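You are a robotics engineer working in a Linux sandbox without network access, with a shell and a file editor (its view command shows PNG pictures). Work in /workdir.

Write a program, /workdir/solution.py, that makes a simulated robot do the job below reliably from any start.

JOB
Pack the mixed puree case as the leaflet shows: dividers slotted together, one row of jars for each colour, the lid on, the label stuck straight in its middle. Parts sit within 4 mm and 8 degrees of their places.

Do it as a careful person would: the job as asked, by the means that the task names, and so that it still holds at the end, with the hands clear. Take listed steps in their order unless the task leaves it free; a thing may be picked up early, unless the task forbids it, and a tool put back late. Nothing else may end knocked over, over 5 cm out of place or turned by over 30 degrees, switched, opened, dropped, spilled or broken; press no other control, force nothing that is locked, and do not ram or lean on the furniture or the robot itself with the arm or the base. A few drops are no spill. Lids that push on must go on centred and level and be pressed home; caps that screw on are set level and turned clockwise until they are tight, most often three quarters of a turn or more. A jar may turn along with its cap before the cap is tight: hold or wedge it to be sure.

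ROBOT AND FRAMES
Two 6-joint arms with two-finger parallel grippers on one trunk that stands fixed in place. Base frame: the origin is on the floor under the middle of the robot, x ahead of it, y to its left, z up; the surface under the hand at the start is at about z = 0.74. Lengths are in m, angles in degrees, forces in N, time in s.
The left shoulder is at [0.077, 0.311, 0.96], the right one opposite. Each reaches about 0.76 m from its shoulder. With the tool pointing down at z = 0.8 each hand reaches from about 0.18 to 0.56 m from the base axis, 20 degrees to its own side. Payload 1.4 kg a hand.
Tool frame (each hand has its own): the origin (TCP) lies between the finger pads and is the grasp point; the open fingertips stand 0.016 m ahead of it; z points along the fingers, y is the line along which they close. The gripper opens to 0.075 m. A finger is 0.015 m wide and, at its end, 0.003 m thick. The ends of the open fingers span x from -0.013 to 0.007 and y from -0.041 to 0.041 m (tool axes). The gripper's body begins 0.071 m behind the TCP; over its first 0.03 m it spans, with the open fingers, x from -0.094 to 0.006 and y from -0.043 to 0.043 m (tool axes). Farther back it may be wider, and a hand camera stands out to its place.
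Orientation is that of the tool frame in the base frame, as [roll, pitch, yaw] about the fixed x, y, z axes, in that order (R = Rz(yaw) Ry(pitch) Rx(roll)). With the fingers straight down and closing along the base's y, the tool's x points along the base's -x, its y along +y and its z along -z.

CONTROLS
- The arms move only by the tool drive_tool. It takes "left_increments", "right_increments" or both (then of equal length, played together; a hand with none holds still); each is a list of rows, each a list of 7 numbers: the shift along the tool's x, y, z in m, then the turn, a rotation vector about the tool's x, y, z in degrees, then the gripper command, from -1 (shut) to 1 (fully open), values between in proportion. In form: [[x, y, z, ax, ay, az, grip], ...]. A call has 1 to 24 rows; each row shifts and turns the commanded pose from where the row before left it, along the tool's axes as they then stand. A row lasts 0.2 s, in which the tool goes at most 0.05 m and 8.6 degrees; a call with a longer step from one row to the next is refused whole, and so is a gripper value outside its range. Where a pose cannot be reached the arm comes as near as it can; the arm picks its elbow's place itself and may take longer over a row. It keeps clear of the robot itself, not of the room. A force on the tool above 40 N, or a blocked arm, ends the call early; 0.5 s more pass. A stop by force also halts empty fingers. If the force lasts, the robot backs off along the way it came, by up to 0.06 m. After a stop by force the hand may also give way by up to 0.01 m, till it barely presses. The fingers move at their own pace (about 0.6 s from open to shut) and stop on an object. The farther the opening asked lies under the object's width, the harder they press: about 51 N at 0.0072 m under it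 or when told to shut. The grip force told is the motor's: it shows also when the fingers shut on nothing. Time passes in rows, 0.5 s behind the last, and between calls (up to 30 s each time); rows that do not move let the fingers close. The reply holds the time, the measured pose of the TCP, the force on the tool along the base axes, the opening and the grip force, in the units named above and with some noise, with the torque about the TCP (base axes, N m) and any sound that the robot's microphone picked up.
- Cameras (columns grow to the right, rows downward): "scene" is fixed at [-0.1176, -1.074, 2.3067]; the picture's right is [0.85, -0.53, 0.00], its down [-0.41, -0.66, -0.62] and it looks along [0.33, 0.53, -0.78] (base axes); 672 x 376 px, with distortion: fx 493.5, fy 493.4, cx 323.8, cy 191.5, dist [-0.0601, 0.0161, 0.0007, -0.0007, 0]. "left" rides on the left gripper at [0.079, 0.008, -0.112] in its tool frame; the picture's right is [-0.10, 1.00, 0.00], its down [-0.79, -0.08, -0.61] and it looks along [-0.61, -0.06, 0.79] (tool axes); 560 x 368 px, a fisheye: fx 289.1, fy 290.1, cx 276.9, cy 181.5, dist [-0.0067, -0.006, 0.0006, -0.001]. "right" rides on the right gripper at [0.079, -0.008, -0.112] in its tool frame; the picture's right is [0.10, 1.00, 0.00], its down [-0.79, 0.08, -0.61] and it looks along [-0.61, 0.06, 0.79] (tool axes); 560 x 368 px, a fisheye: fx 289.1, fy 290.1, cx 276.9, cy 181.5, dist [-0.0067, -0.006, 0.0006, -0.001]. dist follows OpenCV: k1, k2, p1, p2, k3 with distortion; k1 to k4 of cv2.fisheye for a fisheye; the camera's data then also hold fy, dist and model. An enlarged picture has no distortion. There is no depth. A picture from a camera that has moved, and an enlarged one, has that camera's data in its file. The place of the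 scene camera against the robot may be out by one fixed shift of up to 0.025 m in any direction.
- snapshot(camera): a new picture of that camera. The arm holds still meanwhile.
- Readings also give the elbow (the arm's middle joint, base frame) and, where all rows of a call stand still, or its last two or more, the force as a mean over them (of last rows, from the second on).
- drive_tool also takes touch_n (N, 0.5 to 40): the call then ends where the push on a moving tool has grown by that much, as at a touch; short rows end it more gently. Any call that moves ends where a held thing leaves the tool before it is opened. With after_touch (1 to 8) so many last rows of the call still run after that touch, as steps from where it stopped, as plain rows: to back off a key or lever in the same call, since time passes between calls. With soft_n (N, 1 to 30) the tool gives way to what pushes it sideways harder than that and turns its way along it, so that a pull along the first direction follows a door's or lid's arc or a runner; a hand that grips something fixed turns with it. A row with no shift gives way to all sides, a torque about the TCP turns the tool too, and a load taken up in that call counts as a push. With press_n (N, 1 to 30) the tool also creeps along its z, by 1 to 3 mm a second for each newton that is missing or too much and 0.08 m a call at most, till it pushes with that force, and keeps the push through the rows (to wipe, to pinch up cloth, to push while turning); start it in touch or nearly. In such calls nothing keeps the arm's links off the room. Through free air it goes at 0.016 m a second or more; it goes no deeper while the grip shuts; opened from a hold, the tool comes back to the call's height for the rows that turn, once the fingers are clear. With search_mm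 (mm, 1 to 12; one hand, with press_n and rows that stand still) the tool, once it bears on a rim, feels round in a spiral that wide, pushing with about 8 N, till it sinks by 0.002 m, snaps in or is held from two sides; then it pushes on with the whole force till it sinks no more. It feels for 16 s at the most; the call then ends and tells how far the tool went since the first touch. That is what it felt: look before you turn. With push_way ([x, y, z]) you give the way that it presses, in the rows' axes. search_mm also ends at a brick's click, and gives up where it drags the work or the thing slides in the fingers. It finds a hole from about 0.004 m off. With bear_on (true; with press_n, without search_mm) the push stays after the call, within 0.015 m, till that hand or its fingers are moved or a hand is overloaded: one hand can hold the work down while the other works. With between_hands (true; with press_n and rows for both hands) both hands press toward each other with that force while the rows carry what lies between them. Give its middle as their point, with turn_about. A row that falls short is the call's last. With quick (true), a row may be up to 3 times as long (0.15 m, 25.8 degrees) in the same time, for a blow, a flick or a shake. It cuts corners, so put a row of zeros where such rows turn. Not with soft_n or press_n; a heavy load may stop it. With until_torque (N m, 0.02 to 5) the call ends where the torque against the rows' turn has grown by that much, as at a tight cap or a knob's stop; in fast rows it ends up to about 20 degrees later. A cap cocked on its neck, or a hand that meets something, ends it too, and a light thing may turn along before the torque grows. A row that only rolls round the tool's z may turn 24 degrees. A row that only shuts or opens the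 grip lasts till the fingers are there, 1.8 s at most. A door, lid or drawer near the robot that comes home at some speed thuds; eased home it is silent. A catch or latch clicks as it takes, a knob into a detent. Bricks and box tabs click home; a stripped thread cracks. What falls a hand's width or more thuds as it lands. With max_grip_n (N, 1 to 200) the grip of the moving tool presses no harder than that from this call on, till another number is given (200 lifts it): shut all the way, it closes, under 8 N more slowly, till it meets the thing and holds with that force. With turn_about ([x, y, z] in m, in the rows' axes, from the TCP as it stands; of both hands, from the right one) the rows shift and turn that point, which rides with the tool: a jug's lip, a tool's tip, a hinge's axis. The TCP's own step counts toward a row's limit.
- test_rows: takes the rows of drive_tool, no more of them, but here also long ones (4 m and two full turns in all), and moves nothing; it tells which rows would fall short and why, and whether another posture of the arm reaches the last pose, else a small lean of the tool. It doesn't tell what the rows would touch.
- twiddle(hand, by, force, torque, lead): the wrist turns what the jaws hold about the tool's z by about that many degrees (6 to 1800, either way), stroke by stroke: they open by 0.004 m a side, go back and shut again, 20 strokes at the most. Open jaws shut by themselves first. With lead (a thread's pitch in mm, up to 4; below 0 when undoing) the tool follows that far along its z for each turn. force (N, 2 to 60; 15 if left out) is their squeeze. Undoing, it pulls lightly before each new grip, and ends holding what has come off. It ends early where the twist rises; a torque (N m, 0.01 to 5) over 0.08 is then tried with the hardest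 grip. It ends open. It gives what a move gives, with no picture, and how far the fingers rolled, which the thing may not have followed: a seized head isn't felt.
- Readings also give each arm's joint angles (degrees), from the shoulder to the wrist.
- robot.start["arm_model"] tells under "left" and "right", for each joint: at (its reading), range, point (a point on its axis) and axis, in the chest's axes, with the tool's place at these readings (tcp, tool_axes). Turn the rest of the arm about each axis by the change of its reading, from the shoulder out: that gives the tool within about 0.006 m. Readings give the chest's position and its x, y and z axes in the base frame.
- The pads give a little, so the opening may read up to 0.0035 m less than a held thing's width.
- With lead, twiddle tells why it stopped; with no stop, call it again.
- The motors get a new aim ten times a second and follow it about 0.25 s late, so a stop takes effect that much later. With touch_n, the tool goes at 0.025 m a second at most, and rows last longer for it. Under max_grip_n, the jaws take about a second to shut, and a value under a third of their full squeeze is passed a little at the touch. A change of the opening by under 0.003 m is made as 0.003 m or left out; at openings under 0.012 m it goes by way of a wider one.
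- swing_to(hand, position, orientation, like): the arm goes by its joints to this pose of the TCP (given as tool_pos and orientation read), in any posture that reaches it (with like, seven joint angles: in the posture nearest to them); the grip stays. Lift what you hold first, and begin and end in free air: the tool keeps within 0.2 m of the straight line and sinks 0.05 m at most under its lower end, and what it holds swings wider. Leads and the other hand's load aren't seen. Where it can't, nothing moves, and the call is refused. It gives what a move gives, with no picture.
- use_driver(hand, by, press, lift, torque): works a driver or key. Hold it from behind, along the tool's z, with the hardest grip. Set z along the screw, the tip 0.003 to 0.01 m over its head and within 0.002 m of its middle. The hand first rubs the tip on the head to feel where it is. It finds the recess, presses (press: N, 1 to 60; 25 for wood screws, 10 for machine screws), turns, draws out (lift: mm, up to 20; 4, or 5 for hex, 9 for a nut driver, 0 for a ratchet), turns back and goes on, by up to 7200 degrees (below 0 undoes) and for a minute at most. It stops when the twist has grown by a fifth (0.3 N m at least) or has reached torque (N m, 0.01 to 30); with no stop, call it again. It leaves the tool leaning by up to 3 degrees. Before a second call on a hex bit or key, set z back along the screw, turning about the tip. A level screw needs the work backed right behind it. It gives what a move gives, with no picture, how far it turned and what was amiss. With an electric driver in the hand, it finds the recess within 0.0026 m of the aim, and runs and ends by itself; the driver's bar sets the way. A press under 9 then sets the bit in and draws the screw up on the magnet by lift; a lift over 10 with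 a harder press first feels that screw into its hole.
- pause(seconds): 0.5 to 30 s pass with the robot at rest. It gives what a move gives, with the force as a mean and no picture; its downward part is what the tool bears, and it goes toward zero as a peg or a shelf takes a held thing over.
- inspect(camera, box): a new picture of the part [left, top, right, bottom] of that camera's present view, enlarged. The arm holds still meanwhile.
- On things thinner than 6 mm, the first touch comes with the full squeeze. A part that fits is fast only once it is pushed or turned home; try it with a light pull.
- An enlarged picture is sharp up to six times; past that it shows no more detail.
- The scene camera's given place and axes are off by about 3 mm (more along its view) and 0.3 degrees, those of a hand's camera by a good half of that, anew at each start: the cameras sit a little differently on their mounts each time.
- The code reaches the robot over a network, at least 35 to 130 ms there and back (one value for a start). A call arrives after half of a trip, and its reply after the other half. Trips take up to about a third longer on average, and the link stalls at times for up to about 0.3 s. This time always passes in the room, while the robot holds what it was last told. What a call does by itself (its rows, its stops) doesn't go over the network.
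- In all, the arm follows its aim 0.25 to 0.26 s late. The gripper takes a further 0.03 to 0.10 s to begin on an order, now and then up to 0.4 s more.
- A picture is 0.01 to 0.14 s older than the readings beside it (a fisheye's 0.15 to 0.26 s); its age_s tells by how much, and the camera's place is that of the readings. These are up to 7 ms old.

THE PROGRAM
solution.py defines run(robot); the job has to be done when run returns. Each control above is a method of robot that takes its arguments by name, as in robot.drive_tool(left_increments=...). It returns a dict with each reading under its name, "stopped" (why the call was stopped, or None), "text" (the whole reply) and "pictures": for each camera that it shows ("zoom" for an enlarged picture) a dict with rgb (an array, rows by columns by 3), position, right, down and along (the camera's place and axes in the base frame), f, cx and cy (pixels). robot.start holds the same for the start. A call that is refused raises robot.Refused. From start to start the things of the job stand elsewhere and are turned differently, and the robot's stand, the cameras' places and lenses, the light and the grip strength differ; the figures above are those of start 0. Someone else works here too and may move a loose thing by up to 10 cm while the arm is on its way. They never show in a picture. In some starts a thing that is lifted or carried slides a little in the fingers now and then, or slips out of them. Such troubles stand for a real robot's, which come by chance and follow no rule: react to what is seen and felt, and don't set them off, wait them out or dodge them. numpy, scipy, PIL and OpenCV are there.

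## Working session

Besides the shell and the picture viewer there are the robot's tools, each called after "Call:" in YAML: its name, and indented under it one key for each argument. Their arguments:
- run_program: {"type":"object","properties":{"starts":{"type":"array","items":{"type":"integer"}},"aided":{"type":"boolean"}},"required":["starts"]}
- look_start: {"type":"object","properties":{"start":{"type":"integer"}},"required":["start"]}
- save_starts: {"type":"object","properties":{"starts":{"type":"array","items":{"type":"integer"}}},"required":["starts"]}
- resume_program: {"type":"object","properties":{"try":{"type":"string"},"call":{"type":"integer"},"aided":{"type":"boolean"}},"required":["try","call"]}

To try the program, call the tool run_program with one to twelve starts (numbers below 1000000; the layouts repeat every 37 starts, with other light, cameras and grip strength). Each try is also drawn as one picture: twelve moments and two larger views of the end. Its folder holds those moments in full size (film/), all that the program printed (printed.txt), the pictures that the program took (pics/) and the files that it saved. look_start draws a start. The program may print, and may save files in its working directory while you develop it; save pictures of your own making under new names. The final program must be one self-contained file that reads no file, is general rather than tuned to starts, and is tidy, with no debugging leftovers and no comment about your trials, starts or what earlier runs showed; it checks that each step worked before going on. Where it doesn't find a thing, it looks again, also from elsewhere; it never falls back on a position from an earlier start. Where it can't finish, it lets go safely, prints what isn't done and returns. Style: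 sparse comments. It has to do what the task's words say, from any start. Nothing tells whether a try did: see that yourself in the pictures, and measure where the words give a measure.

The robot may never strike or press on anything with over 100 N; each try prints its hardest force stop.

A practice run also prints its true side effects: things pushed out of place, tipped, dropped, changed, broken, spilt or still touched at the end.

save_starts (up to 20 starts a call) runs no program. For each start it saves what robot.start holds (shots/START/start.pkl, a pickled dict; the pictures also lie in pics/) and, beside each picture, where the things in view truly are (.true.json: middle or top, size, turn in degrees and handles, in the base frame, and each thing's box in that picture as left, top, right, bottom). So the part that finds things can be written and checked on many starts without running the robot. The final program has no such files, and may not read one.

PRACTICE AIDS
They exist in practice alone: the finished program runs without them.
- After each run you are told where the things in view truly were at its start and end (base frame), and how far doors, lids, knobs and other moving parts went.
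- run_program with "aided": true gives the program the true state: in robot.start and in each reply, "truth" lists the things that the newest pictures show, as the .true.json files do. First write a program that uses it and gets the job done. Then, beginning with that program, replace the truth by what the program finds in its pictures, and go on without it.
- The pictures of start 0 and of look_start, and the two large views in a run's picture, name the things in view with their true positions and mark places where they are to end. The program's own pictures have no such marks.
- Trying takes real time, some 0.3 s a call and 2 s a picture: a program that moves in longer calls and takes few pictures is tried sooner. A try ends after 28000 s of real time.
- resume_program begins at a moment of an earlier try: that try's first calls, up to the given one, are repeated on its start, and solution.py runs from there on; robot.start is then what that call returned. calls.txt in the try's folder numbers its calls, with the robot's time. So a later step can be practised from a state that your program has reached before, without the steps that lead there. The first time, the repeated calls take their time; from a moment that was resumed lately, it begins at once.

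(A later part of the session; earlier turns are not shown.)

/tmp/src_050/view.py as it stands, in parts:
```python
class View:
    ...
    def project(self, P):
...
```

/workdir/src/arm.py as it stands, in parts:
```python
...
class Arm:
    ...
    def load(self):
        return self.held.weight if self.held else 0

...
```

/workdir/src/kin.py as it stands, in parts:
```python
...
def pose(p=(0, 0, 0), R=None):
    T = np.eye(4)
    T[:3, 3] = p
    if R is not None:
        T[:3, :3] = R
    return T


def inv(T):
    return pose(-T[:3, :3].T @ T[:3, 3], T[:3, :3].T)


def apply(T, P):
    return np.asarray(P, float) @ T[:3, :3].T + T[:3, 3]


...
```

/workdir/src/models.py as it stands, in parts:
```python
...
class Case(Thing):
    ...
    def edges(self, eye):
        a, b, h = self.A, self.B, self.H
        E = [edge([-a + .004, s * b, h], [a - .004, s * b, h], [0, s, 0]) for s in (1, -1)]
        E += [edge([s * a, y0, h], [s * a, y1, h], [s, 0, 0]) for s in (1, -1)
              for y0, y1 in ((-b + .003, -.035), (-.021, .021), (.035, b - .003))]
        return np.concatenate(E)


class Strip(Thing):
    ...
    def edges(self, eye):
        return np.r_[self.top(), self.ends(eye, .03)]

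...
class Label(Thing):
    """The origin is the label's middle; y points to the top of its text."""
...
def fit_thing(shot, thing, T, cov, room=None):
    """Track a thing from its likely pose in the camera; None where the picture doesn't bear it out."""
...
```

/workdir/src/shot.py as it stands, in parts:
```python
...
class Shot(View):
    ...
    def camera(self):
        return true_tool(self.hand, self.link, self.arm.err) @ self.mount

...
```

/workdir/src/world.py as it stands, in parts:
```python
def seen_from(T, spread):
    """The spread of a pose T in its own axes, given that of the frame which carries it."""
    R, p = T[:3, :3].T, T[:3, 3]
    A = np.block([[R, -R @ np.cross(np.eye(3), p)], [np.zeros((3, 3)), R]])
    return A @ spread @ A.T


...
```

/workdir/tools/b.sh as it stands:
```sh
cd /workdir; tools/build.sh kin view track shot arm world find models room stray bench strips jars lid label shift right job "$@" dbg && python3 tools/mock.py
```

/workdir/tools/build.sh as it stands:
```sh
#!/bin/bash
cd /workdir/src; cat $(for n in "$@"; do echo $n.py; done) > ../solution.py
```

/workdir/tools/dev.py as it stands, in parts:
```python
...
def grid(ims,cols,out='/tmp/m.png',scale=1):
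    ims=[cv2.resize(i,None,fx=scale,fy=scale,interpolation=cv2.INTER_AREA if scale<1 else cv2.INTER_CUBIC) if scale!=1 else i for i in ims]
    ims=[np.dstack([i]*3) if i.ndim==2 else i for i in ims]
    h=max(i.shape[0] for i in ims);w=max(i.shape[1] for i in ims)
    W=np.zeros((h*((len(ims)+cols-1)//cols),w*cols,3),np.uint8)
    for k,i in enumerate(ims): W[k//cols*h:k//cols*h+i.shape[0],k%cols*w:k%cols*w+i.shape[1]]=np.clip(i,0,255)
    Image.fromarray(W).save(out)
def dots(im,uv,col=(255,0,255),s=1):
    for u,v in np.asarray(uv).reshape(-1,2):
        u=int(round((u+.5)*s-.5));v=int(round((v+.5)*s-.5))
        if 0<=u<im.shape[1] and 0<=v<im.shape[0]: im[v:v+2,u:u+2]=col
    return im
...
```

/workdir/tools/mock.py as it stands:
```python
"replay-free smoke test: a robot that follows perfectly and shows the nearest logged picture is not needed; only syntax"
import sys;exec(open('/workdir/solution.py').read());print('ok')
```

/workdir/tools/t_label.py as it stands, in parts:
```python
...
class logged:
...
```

View /tmp/m.png

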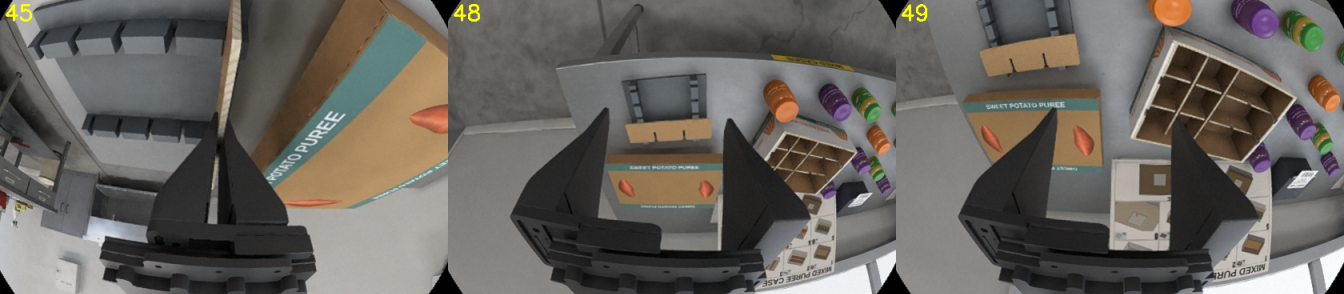

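```bash
cd /workdir/tools; cat > t_tmp.py <<'EOF'
from t_label import *
S=logged('051_start6');s=S[144];e=s.e
T0=inv(s.camera())@e['held']['left'][1];piv=inv(S.L[143]['in_hand'] if S.L[143]['hand']=='left' else pickle.load(open('/workdir/runs/051_start6/state_972.pkl','rb'))['arms']['left']['in_hand'])[:3,3]
ims=[]
for k in (1,2,3,4,5):
    cov=seen_from(pose(-piv),k*k*np.diag([.003,.003,.002/k,.1/k,.1/k,.1])**2)
    fit=fit_thing(s,Label(),T0,cov);im=np.array(s.raw).copy()
    dots(im,s.project(apply(T0,Label().edges(None)[:,:3])),(255,0,0))
    if fit: print(k,fit['share'],fit['shift']);dots(im,s.project(apply(fit['T'],Label().edges(None)[:,:3])),(0,255,0))
    ims.append(im[:150,180:420])
grid(ims,5)
EOF
python t_tmp.py
```

```text
2 0.4891304347826087 [-0.016  0.013 -0.003 -0.111 -0.058  0.322]
4 0.5760869565217391 [-0.02  -0.     0.001 -0.025 -0.096  0.228]
```

View /tmp/m.png

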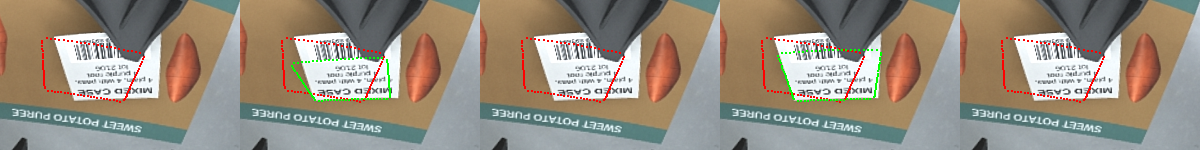

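```bash
cd /workdir; tools/b.sh x3; cp -r src /tmp/src_056
```

```text
ok
```

Call:
run_program:
  starts: [37,39,40,41,42,43,44,45,46,48,50,52]
  aided: true

```text
start 37: the program ran to its end; ended at 1443 s after 964 calls; force stops 0; side effects: none; picture: runs/056_start37/film.png
truly, at the start (base frame, m): puree case middle [0.484, -0.066, 0.777], turned -89.0 degrees; long divider strip middle [0.332, -0.307, 0.772], turned -94.0 degrees; long divider strip middle [0.362, -0.308, 0.772], turned -94.0 degrees; short divider strip middle [0.391, -0.31, 0.773], turned -94.0 degrees; short divider strip middle [0.421, -0.312, 0.773], turned -94.0 degrees; short divider strip middle [0.451, -0.314, 0.773], turned -94.0 degrees; puree jar middle [0.385, 0.372, 0.774], turned 77.0 degrees; puree jar middle [0.639, 0.192, 0.774], turned -55.0 degrees; puree jar middle [0.348, 0.119, 0.774], turned -125.0 degrees; puree jar middle [0.454, 0.104, 0.774], turned -73.0 degrees; puree jar middle [0.472, 0.402, 0.774], turned -42.0 degrees; puree jar middle [0.552, 0.262, 0.774], turned 167.0 degrees; puree jar middle [0.44, 0.272, 0.774], turned 44.0 degrees; puree jar middle [0.544, 0.172, 0.774], turned -94.0 degrees; puree jar middle [0.581, 0.363, 0.774], turned 158.0 degrees; puree jar middle [0.357, 0.259, 0.774], turned 7.0 degrees
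truly, at the end (base frame, m): puree case middle [0.487, -0.066, 0.777], turned -89.0 degrees; case lid middle [0.487, -0.065, 0.804], turned -89.0 degrees; case label middle [0.486, -0.067, 0.818], turned -90.0 degrees; strip holder middle [0.394, -0.31, 0.752], turned -94.0 degrees; nozzle cap middle [0.382, 0.665, 0.749], turned -95.0 degrees; nozzle cap middle [0.452, 0.625, 0.749], turned -55.0 degrees; nozzle cap middle [0.452, 0.71, 0.749], turned -75.0 degrees; lid rest middle [0.613, -0.413, 0.767], turned -100.0 degrees

start 39: the program ran to its end; ended at 1897 s after 1128 calls; force stops 0; side effects: none; picture: runs/056_start39/film.png
truly, at the start (base frame, m): puree case middle [0.474, -0.023, 0.777], turned -94.0 degrees; long divider strip middle [0.353, -0.337, 0.772], turned -102.0 degrees; long divider strip middle [0.382, -0.344, 0.772], turned -102.0 degrees; short divider strip middle [0.412, -0.35, 0.773], turned -102.0 degrees; short divider strip middle [0.441, -0.356, 0.773], turned -102.0 degrees; short divider strip middle [0.47, -0.362, 0.773], turned -102.0 degrees; puree jar middle [0.483, 0.519, 0.774], turned -169.0 degrees; puree jar middle [0.653, 0.126, 0.774], turned 127.0 degrees; puree jar middle [0.416, 0.231, 0.774], turned -89.0 degrees; puree jar middle [0.543, 0.311, 0.774], turned -117.0 degrees; puree jar middle [0.411, 0.437, 0.774], turned -169.0 degrees; puree jar middle [0.655, 0.216, 0.774], turned -61.0 degrees; puree jar middle [0.504, 0.225, 0.774], turned -111.0 degrees; puree jar middle [0.385, 0.151, 0.774], turned 161.0 degrees; puree jar middle [0.534, 0.404, 0.774], turned -42.0 degrees; puree jar middle [0.669, 0.506, 0.774], turned 80.0 degrees
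truly, at the end (base frame, m): puree case middle [0.479, -0.027, 0.777], turned -95.0 degrees; long divider strip middle [0.507, -0.029, 0.77], turned -95.0 degrees; long divider strip middle [0.45, -0.024, 0.77], turned -95.0 degrees; short divider strip middle [0.478, -0.026, 0.769], turned 175.0 degrees; short divider strip middle [0.483, 0.03, 0.769], turned 175.0 degrees; puree jar middle [0.43, 0.063, 0.778], turned -160.0 degrees; puree jar middle [0.415, -0.109, 0.778], turned 103.0 degrees; puree jar middle [0.424, 0.007, 0.778], turned -97.0 degrees; puree jar middle [0.485, 0.059, 0.778], turned 90.0 degrees; puree jar middle [0.475, -0.053, 0.778], turned -153.0 degrees; puree jar middle [0.48, 0.001, 0.778], turned 130.0 degrees; puree jar middle [0.537, -0.003, 0.778], turned -87.0 degrees; puree jar middle [0.543, 0.054, 0.778], turned 114.0 degrees; puree jar middle [0.534, -0.061, 0.778], turned -162.0 degrees; case lid middle [0.486, -0.019, 0.828], turned -108.0 degrees; case label middle [0.712, 0.328, 0.815], turned -60.0 degrees
Not done: lid, label. Gave up because the lid does not go home.

start 40: the program ran to its end; ended at 1490 s after 976 calls; force stops 0; side effects: none; picture: runs/056_start40/film.png
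truly, at the start (base frame, m): puree case middle [0.563, -0.067, 0.777], turned -2.0 degrees; long divider strip middle [0.34, -0.339, 0.772], turned -96.0 degrees; long divider strip middle [0.369, -0.343, 0.772], turned -96.0 degrees; short divider strip middle [0.399, -0.346, 0.773], turned -96.0 degrees; short divider strip middle [0.429, -0.35, 0.773], turned -96.0 degrees; short divider strip middle [0.459, -0.353, 0.773], turned -96.0 degrees; puree jar middle [0.552, 0.255, 0.774], turned -74.0 degrees; puree jar middle [0.528, 0.348, 0.774], turned 146.0 degrees; puree jar middle [0.365, -0.15, 0.774], turned 87.0 degrees; puree jar middle [0.44, 0.12, 0.774], turned -116.0 degrees; puree jar middle [0.477, 0.255, 0.774], turned -97.0 degrees; puree jar middle [0.628, 0.085, 0.774], turned 175.0 degrees; puree jar middle [0.528, 0.099, 0.774], turned 21.0 degrees; puree jar middle [0.417, 0.501, 0.774], turned 139.0 degrees; puree jar middle [0.626, 0.173, 0.774], turned -121.0 degrees; puree jar middle [0.353, 0.219, 0.774], turned -79.0 degrees
truly, at the end (base frame, m): puree case middle [0.535, -0.068, 0.777], turned -27.0 degrees; case lid middle [0.537, -0.069, 0.804], turned -27.0 degrees; case label middle [0.535, -0.065, 0.818], turned -27.0 degrees; strip holder middle [0.401, -0.347, 0.752], turned -97.0 degrees; nozzle cap middle [0.382, 0.665, 0.749], turned -95.0 degrees; nozzle cap middle [0.452, 0.625, 0.749], turned -55.0 degrees; nozzle cap middle [0.452, 0.71, 0.749], turned -75.0 degrees; nozzle cap middle [0.382, 0.75, 0.749], turned -115.0 degrees; lid rest middle [0.621, -0.398, 0.767], turned -93.0 degrees

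start 41: the program ran to its end; ended at 1854 s after 1046 calls; force stops 0; side effects: none; picture: runs/056_start41/film.png
truly, at the start (base frame, m): puree case middle [0.414, -0.052, 0.777], turned 97.0 degrees; long divider strip middle [0.349, -0.312, 0.772], turned -97.0 degrees; long divider strip middle [0.379, -0.316, 0.772], turned -97.0 degrees; short divider strip middle [0.408, -0.32, 0.773], turned -97.0 degrees; short divider strip middle [0.438, -0.324, 0.773], turned -97.0 degrees; short divider strip middle [0.468, -0.328, 0.773], turned -97.0 degrees; puree jar middle [0.407, 0.459, 0.774], turned -136.0 degrees; puree jar middle [0.506, 0.344, 0.774], turned 2.0 degrees; puree jar middle [0.667, 0.194, 0.774], turned 2.0 degrees; puree jar middle [0.578, 0.119, 0.774], turned -80.0 degrees; puree jar middle [0.66, 0.471, 0.774], turned 156.0 degrees; puree jar middle [0.566, 0.223, 0.774], turned 99.0 degrees; puree jar middle [0.462, 0.249, 0.774], turned 79.0 degrees; puree jar middle [0.434, 0.14, 0.774], turned -21.0 degrees; puree jar middle [0.524, 0.423, 0.774], turned -138.0 degrees; puree jar middle [0.34, 0.23, 0.774], turned 123.0 degrees
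truly, at the end (base frame, m): puree case middle [0.465, 0.002, 0.777], turned 95.0 degrees; long divider strip middle [0.494, 0.003, 0.77], turned -85.0 degrees; long divider strip middle [0.437, -0.002, 0.77], turned -85.0 degrees; short divider strip middle [0.471, -0.056, 0.769], turned -175.0 degrees; short divider strip middle [0.466, 0.001, 0.769], turned -175.0 degrees; short divider strip middle [0.46, 0.058, 0.769], turned -175.0 degrees; puree jar middle [0.407, 0.459, 0.774], turned -136.0 degrees; puree jar middle [0.506, 0.344, 0.774], turned 2.0 degrees; puree jar middle [0.667, 0.194, 0.774], turned 2.0 degrees; puree jar middle [0.626, 0.1, 0.774], turned -90.0 degrees; puree jar middle [0.66, 0.471, 0.774], turned 156.0 degrees; puree jar middle [0.468, -0.027, 0.778], turned 68.0 degrees; puree jar middle [0.462, 0.029, 0.778], turned 42.0 degrees; puree jar middle [0.668, -0.085, 0.765], turned -2.0 degrees; puree jar middle [0.531, -0.079, 0.778], turned 169.0 degrees; puree jar middle [0.515, 0.091, 0.778], turned 111.0 degrees
Not done: green jar 3, green jar 4, orange jar 1, orange jar 2, orange jar 3, orange jar 4, lid, label. Gave up because there is no way to take the fallen green jar 4.

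start 42: the program ran to its end; ended at 584 s after 235 calls; force stops 0; side effects: none; picture: runs/056_start42/film.png
truly, at the start (base frame, m): puree case middle [0.499, -0.073, 0.777], turned -89.0 degrees; long divider strip middle [0.346, -0.315, 0.772], turned -89.0 degrees; long divider strip middle [0.376, -0.315, 0.772], turned -89.0 degrees; short divider strip middle [0.406, -0.314, 0.773], turned -89.0 degrees; short divider strip middle [0.436, -0.314, 0.773], turned -89.0 degrees; short divider strip middle [0.466, -0.313, 0.773], turned -89.0 degrees; puree jar middle [0.65, 0.142, 0.774], turned -42.0 degrees; puree jar middle [0.367, 0.246, 0.774], turned -92.0 degrees; puree jar middle [0.354, -0.092, 0.774], turned 27.0 degrees; puree jar middle [0.359, 0.156, 0.774], turned -15.0 degrees; puree jar middle [0.465, 0.5, 0.774], turned 74.0 degrees; puree jar middle [0.449, 0.117, 0.774], turned 19.0 degrees; puree jar middle [0.678, -0.012, 0.774], turned -152.0 degrees; puree jar middle [0.378, 0.346, 0.774], turned 104.0 degrees; puree jar middle [0.481, 0.389, 0.774], turned -68.0 degrees; puree jar middle [0.559, 0.339, 0.774], turned -90.0 degrees
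truly, at the end (base frame, m): puree case middle [0.502, 0.107, 0.777], turned -72.0 degrees; long divider strip middle [0.347, -0.311, 0.786], turned -88.0 degrees; long divider strip middle [0.373, -0.337, 0.772], turned -83.0 degrees; short divider strip middle [0.403, -0.333, 0.773], turned -83.0 degrees; short divider strip middle [0.433, -0.329, 0.773], turned -83.0 degrees; short divider strip middle [0.463, -0.325, 0.773], turned -83.0 degrees; puree jar middle [0.65, 0.142, 0.774], turned -42.0 degrees; puree jar middle [0.367, 0.246, 0.774], turned -92.0 degrees; puree jar middle [0.354, -0.092, 0.774], turned 27.0 degrees; puree jar middle [0.359, 0.156, 0.774], turned -15.0 degrees; puree jar middle [0.465, 0.5, 0.774], turned 74.0 degrees; puree jar middle [0.427, 0.236, 0.774], turned -12.0 degrees; puree jar middle [0.678, -0.012, 0.774], turned -152.0 degrees; puree jar middle [0.378, 0.346, 0.774], turned 104.0 degrees; puree jar middle [0.481, 0.389, 0.774], turned -68.0 degrees; puree jar middle [0.559, 0.339, 0.774], turned -90.0 degrees
Not done: long strip 1, long strip 2, short strip 1, short strip 2, short strip 3, purple jar 1, purple jar 2, purple jar 3, purple jar 4, green jar 1, green jar 2, green jar 3, green jar 4, orange jar 1, orange jar 2, orange jar 3, orange jar 4, lid, label. Gave up because the purple jar 1 is not where it was.

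start 43: the program ran to its end; ended at 1587 s after 1068 calls; force stops 0; side effects: none; picture: runs/056_start43/film.png
truly, at the start (base frame, m): puree case middle [0.447, -0.078, 0.777], turned -84.0 degrees; long divider strip middle [0.324, -0.343, 0.772], turned -88.0 degrees; long divider strip middle [0.354, -0.342, 0.772], turned -88.0 degrees; short divider strip middle [0.384, -0.341, 0.773], turned -88.0 degrees; short divider strip middle [0.414, -0.34, 0.773], turned -88.0 degrees; short divider strip middle [0.444, -0.338, 0.773], turned -88.0 degrees; puree jar middle [0.414, 0.485, 0.774], turned -48.0 degrees; puree jar middle [0.506, 0.186, 0.774], turned -1.0 degrees; puree jar middle [0.374, 0.313, 0.774], turned 0.0 degrees; puree jar middle [0.61, -0.022, 0.774], turned 65.0 degrees; puree jar middle [0.294, 0.239, 0.774], turned -90.0 degrees; puree jar middle [0.415, 0.206, 0.774], turned 94.0 degrees; puree jar middle [0.625, 0.44, 0.774], turned -172.0 degrees; puree jar middle [0.292, -0.103, 0.774], turned -48.0 degrees; puree jar middle [0.549, 0.388, 0.774], turned -100.0 degrees; puree jar middle [0.312, 0.502, 0.774], turned -26.0 degrees
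truly, at the end (base frame, m): puree case middle [0.432, -0.054, 0.777], turned -61.0 degrees; case lid middle [0.432, -0.054, 0.804], turned -61.0 degrees; case label middle [0.433, -0.057, 0.818], turned -60.0 degrees; strip holder middle [0.386, -0.341, 0.752], turned -88.0 degrees; lid rest middle [0.596, -0.39, 0.767], turned -85.0 degrees

start 44: the program ran to its end; ended at 1650 s after 1042 calls; force stops 0; side effects: none; picture: runs/056_start44/film.png
truly, at the start (base frame, m): puree case middle [0.356, -0.059, 0.777], turned -176.0 degrees; long divider strip middle [0.263, -0.35, 0.772], turned -79.0 degrees; long divider strip middle [0.293, -0.345, 0.772], turned -79.0 degrees; short divider strip middle [0.322, -0.339, 0.773], turned -79.0 degrees; short divider strip middle [0.352, -0.333, 0.773], turned -79.0 degrees; short divider strip middle [0.381, -0.328, 0.773], turned -79.0 degrees; puree jar middle [0.476, 0.328, 0.774], turned 78.0 degrees; puree jar middle [0.359, 0.448, 0.774], turned -79.0 degrees; puree jar middle [0.307, 0.211, 0.774], turned -81.0 degrees; puree jar middle [0.568, -0.131, 0.774], turned -127.0 degrees; puree jar middle [0.263, 0.385, 0.774], turned 118.0 degrees; puree jar middle [0.317, 0.13, 0.774], turned -134.0 degrees; puree jar middle [0.465, 0.235, 0.774], turned 43.0 degrees; puree jar middle [0.539, 0.063, 0.774], turned 12.0 degrees; puree jar middle [0.456, 0.452, 0.774], turned -152.0 degrees; puree jar middle [0.385, 0.351, 0.774], turned -159.0 degrees
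truly, at the end (base frame, m): puree case middle [0.358, -0.03, 0.777], turned 159.0 degrees; case lid middle [0.36, -0.029, 0.804], turned -21.0 degrees; case label middle [0.36, -0.029, 0.818], turned 160.0 degrees; strip holder middle [0.324, -0.339, 0.752], turned -80.0 degrees; nozzle cap middle [0.352, 0.675, 0.749], turned -55.0 degrees; lid rest middle [0.542, -0.33, 0.767], turned -93.0 degrees; nozzle cap middle [0.282, 0.715, 0.749], turned -95.0 degrees; nozzle cap middle [0.352, 0.76, 0.749], turned -75.0 degrees; label feeder middle [0.614, 0.329, 0.777], turned -98.0 degrees; nozzle cap middle [0.282, 0.8, 0.749], turned -115.0 degrees

start 45: the program ran to its end; ended at 1953 s after 1178 calls; force stops 0; side effects: strip holder tipped; strip holder on the floor; picture: runs/056_start45/film.png
truly, at the start (base frame, m): puree case middle [0.393, -0.03, 0.777], turned 162.0 degrees; long divider strip middle [0.296, -0.292, 0.772], turned -97.0 degrees; long divider strip middle [0.325, -0.296, 0.772], turned -97.0 degrees; short divider strip middle [0.355, -0.3, 0.773], turned -97.0 degrees; short divider strip middle [0.385, -0.303, 0.773], turned -97.0 degrees; short divider strip middle [0.415, -0.307, 0.773], turned -97.0 degrees; puree jar middle [0.606, 0.069, 0.774], turned -175.0 degrees; puree jar middle [0.389, 0.416, 0.774], turned 36.0 degrees; puree jar middle [0.308, 0.316, 0.774], turned 92.0 degrees; puree jar middle [0.528, 0.213, 0.774], turned -130.0 degrees; puree jar middle [0.29, 0.406, 0.774], turned 36.0 degrees; puree jar middle [0.465, 0.543, 0.774], turned -11.0 degrees; puree jar middle [0.623, 0.21, 0.774], turned 10.0 degrees; puree jar middle [0.383, 0.152, 0.774], turned 33.0 degrees; puree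 jar middle [0.536, 0.441, 0.774], turned 39.0 degrees; puree jar middle [0.355, 0.507, 0.774], turned -159.0 degrees
truly, at the end (base frame, m): puree case middle [0.393, -0.034, 0.777], turned 161.0 degrees; long divider strip middle [0.402, -0.007, 0.77], turned -19.0 degrees; long divider strip middle [0.385, -0.061, 0.77], turned 161.0 degrees; short divider strip middle [0.447, -0.053, 0.769], turned -109.0 degrees; short divider strip middle [0.393, -0.034, 0.769], turned -108.0 degrees; short divider strip middle [0.339, -0.016, 0.769], turned -109.0 degrees; puree jar middle [0.455, -0.117, 0.778], turned 141.0 degrees; puree jar middle [0.403, -0.099, 0.778], turned -54.0 degrees; puree jar middle [0.296, -0.059, 0.778], turned 50.0 degrees; puree jar middle [0.347, -0.079, 0.778], turned 167.0 degrees; puree jar middle [0.313, -0.005, 0.778], turned -1.0 degrees; puree jar middle [0.366, -0.024, 0.778], turned -100.0 degrees; puree jar middle [0.475, -0.062, 0.778], turned -3.0 degrees; puree jar middle [0.418, -0.043, 0.778], turned 3.0 degrees; puree jar middle [0.384, 0.029, 0.778], turned -66.0 degrees; puree jar middle [0.331, 0.046, 0.778], turned -179.0 degrees
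Not done: lid, label. Gave up because the lid is not where it was.

start 46: the program ran to its end; ended at 1609 s after 1018 calls; force stops 0; side effects: none; picture: runs/056_start46/film.png
truly, at the start (base frame, m): puree case middle [0.45, -0.073, 0.777], turned 179.0 degrees; long divider strip middle [0.303, -0.356, 0.772], turned -80.0 degrees; long divider strip middle [0.333, -0.351, 0.772], turned -80.0 degrees; short divider strip middle [0.362, -0.346, 0.773], turned -80.0 degrees; short divider strip middle [0.392, -0.341, 0.773], turned -80.0 degrees; short divider strip middle [0.421, -0.336, 0.773], turned -80.0 degrees; puree jar middle [0.501, 0.506, 0.774], turned 138.0 degrees; puree jar middle [0.351, 0.226, 0.774], turned -131.0 degrees; puree jar middle [0.307, 0.425, 0.774], turned 132.0 degrees; puree jar middle [0.646, 0.151, 0.774], turned -72.0 degrees; puree jar middle [0.302, 0.337, 0.774], turned 170.0 degrees; puree jar middle [0.626, 0.039, 0.774], turned 112.0 degrees; puree jar middle [0.464, 0.163, 0.774], turned 114.0 degrees; puree jar middle [0.308, 0.096, 0.774], turned -180.0 degrees; puree jar middle [0.528, 0.415, 0.774], turned -174.0 degrees; puree jar middle [0.46, 0.078, 0.774], turned -76.0 degrees
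truly, at the end (base frame, m): puree case middle [0.451, -0.073, 0.777], turned 179.0 degrees; case lid middle [0.452, -0.071, 0.804], turned -1.0 degrees; case label middle [0.451, -0.071, 0.818], turned 180.0 degrees; strip holder middle [0.365, -0.345, 0.752], turned -81.0 degrees; nozzle cap middle [0.402, 0.675, 0.749], turned -55.0 degrees; nozzle cap middle [0.332, 0.715, 0.749], turned -95.0 degrees; lid rest middle [0.557, -0.309, 0.767], turned -92.0 degrees; nozzle cap middle [0.402, 0.76, 0.749], turned -75.0 degrees

start 48: the program ran to its end; ended at 1660 s after 1055 calls; force stops 0; side effects: none; picture: runs/056_start48/film.png
truly, at the start (base frame, m): puree case middle [0.537, -0.153, 0.777], turned -96.0 degrees; long divider strip middle [0.33, -0.409, 0.772], turned -94.0 degrees; long divider strip middle [0.36, -0.41, 0.772], turned -94.0 degrees; short divider strip middle [0.39, -0.412, 0.773], turned -94.0 degrees; short divider strip middle [0.42, -0.414, 0.773], turned -94.0 degrees; short divider strip middle [0.45, -0.416, 0.773], turned -94.0 degrees; puree jar middle [0.44, 0.421, 0.774], turned -98.0 degrees; puree jar middle [0.432, 0.172, 0.774], turned -35.0 degrees; puree jar middle [0.305, 0.1, 0.774], turned 175.0 degrees; puree jar middle [0.513, 0.069, 0.774], turned 133.0 degrees; puree jar middle [0.344, 0.349, 0.774], turned 124.0 degrees; puree jar middle [0.604, 0.104, 0.774], turned -146.0 degrees; puree jar middle [0.402, 0.043, 0.774], turned 29.0 degrees; puree jar middle [0.351, -0.109, 0.774], turned 8.0 degrees; puree jar middle [0.496, 0.284, 0.774], turned -45.0 degrees; puree jar middle [0.312, 0.186, 0.774], turned -96.0 degrees
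truly, at the end (base frame, m): puree case middle [0.501, -0.15, 0.777], turned -83.0 degrees; case lid middle [0.5, -0.152, 0.804], turned -83.0 degrees; case label middle [0.501, -0.15, 0.818], turned -83.0 degrees; strip holder middle [0.39, -0.412, 0.752], turned -94.0 degrees; nozzle cap middle [0.402, 0.66, 0.749], turned -75.0 degrees; nozzle cap middle [0.332, 0.7, 0.749], turned -115.0 degrees; lid rest middle [0.586, -0.446, 0.767], turned -84.0 degrees

start 50: the program ran to its end; ended at 1765 s after 1144 calls; force stops 0; side effects: none; picture: runs/056_start50/film.png
truly, at the start (base frame, m): puree case middle [0.584, -0.188, 0.777], turned -97.0 degrees; long divider strip middle [0.394, -0.468, 0.772], turned -86.0 degrees; long divider strip middle [0.424, -0.466, 0.772], turned -86.0 degrees; short divider strip middle [0.454, -0.464, 0.773], turned -86.0 degrees; short divider strip middle [0.484, -0.461, 0.773], turned -86.0 degrees; short divider strip middle [0.514, -0.459, 0.773], turned -86.0 degrees; puree jar middle [0.541, 0.273, 0.774], turned 27.0 degrees; puree jar middle [0.428, 0.363, 0.774], turned -132.0 degrees; puree jar middle [0.511, 0.099, 0.774], turned 173.0 degrees; puree jar middle [0.409, -0.258, 0.774], turned -125.0 degrees; puree jar middle [0.429, 0.235, 0.774], turned 24.0 degrees; puree jar middle [0.639, 0.189, 0.774], turned 114.0 degrees; puree jar middle [0.416, 0.15, 0.774], turned 80.0 degrees; puree jar middle [0.404, -0.03, 0.774], turned 144.0 degrees; puree jar middle [0.746, 0.341, 0.774], turned 53.0 degrees; puree jar middle [0.594, 0.075, 0.774], turned -173.0 degrees
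truly, at the end (base frame, m): puree case middle [0.465, -0.185, 0.777], turned -72.0 degrees; case lid middle [0.467, -0.186, 0.804], turned -72.0 degrees; case label middle [0.467, -0.183, 0.818], turned -72.0 degrees; strip holder middle [0.453, -0.464, 0.752], turned -85.0 degrees; lid rest middle [0.643, -0.475, 0.767], turned -90.0 degrees

start 52: the program ran to its end; ended at 1861 s after 1107 calls; force stops 1, the hardest at 40 N; side effects: none; picture: runs/056_start52/film.png
truly, at the start (base frame, m): puree case middle [0.547, -0.121, 0.777], turned -93.0 degrees; long divider strip middle [0.419, -0.418, 0.772], turned -99.0 degrees; long divider strip middle [0.449, -0.422, 0.772], turned -99.0 degrees; short divider strip middle [0.478, -0.427, 0.773], turned -99.0 degrees; short divider strip middle [0.508, -0.432, 0.773], turned -99.0 degrees; short divider strip middle [0.538, -0.436, 0.773], turned -99.0 degrees; puree jar middle [0.474, 0.239, 0.774], turned 95.0 degrees; puree jar middle [0.586, 0.118, 0.774], turned 11.0 degrees; puree jar middle [0.406, 0.394, 0.774], turned 118.0 degrees; puree jar middle [0.676, 0.085, 0.774], turned 173.0 degrees; puree jar middle [0.395, 0.269, 0.774], turned 90.0 degrees; puree jar middle [0.695, -0.021, 0.774], turned -105.0 degrees; puree jar middle [0.508, 0.42, 0.774], turned -14.0 degrees; puree jar middle [0.401, -0.197, 0.774], turned -155.0 degrees; puree jar middle [0.615, 0.29, 0.774], turned 53.0 degrees; puree jar middle [0.399, 0.116, 0.774], turned -54.0 degrees
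truly, at the end (base frame, m): puree case middle [0.498, -0.121, 0.777], turned -83.0 degrees; long divider strip middle [0.527, -0.118, 0.77], turned 97.0 degrees; long divider strip middle [0.47, -0.125, 0.77], turned 97.0 degrees; short divider strip middle [0.505, -0.178, 0.769], turned 8.0 degrees; short divider strip middle [0.498, -0.121, 0.769], turned 7.0 degrees; short divider strip middle [0.492, -0.065, 0.769], turned 7.0 degrees; puree jar middle [0.45, -0.213, 0.778], turned 70.0 degrees; puree jar middle [0.44, -0.1, 0.778], turned 22.0 degrees; puree jar middle [0.433, -0.042, 0.778], turned 60.0 degrees; puree jar middle [0.444, -0.159, 0.778], turned -169.0 degrees; puree jar middle [0.503, -0.148, 0.778], turned 59.0 degrees; puree jar middle [0.509, -0.206, 0.778], turned -107.0 degrees; puree jar middle [0.488, -0.037, 0.778], turned -102.0 degrees; puree jar middle [0.496, -0.091, 0.778], turned -138.0 degrees; puree jar middle [0.545, -0.031, 0.778], turned 5.0 degrees; puree jar middle [0.559, -0.142, 0.778], turned -83.0 degrees
Not done: lid, label. Gave up because the lid is not seen in the hand.
```

```bash
cd /workdir; ls; ls runs | tail -30; wc -l src/*.py
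```

```text
calib.pkl
layouts
pairs.pkl
pics
runs
shots
solution.py
src
start0
tools
049_start10
049_start11
049_start13
049_start15
050_start10
050_start14
050_start17
050_start19
051_start1
051_start14
051_start16
051_start18
051_start6
051_start7
052_start7
053_start18
054_start18
055_start16
056_start37
056_start39
056_start40
056_start41
056_start42
056_start43
056_start44
056_start45
056_start46
056_start48
056_start50
056_start52
   227 src/arm.py
   380 src/bench.py
    71 src/dbg.py
    57 src/find.py
   182 src/jars.py
    96 src/job.py
   110 src/kin.py
   204 src/label.py
   219 src/lid.py
   231 src/models.py
   170 src/right.py
    88 src/room.py
   204 src/shift.py
   125 src/shot.py
    63 src/stray.py
   120 src/strips.py
   115 src/track.py
    44 src/view.py
    87 src/world.py
    30 src/x0.py
    81 src/x1.py
    34 src/x2.py
     0 src/x3.py
    22 src/x4.py
    11 src/x5.py
    39 src/x6.py
    40 src/xb.py
    24 src/xh.py
    26 src/xp.py
     9 src/xr.py
    44 src/xs.py
    42 src/xt.py
    42 src/xv.py
  3237 total
```

```bash
cd /workdir; for s in 42; do echo == $s; cat runs/056_start$s/printed.txt | tail -30; grep -E " (note|stopped|clear|laid) " runs/056_start$s/log.txt | cut -c1-220 | head -60; done
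```

```text
== 42
Not done: long strip 1, long strip 2, short strip 1, short strip 2, short strip 3, purple jar 1, purple jar 2, purple jar 3, purple jar 4, green jar 1, green jar 2, green jar 3, green jar 4, orange jar 1, orange jar 2, orange jar 3, orange jar 4, lid, label. Gave up because the purple jar 1 is not where it was.
#18/43 clear green jar 4 [450. 150. 740.]
#25/62 note slide right (0.4945 -0.0738 0.7400|[ 0.   0.  91.1]) (0.5249 -0.0435 0.7400|[ 0.  0. 83.]) (-0.0681 0.0860 0.0736|[180.  40. 180.])
#32/102 note caught long strip 1 0.06053 0
#32/125 note caught long strip 1 0.04646 2.5
#32/137 note caught long strip 1 0.04596 -2.5
#32/150 note caught long strip 1 0.04557 5
#32/161 note caught long strip 1 0.04863 -5
#32/162 note trouble the long strip 1 is caught on its way
#36/175 note trouble the case is not where it was
#38/183 clear purple jar 1 [450. 300. 740.]
#39/186 note trouble the purple jar 1 is not where it was
#41/193 clear purple jar 1 [450. 300. 740.]
#42/196 note trouble the purple jar 1 is not where it was
#44/203 clear purple jar 1 [450. 300. 740.]
#45/206 note trouble the purple jar 1 is not where it was
#47/213 clear purple jar 1 [450. 300. 740.]
#48/216 note trouble the purple jar 1 is not where it was
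#50/223 clear purple jar 1 [450. 300. 740.]
#51/226 note trouble the purple jar 1 is not where it was
```

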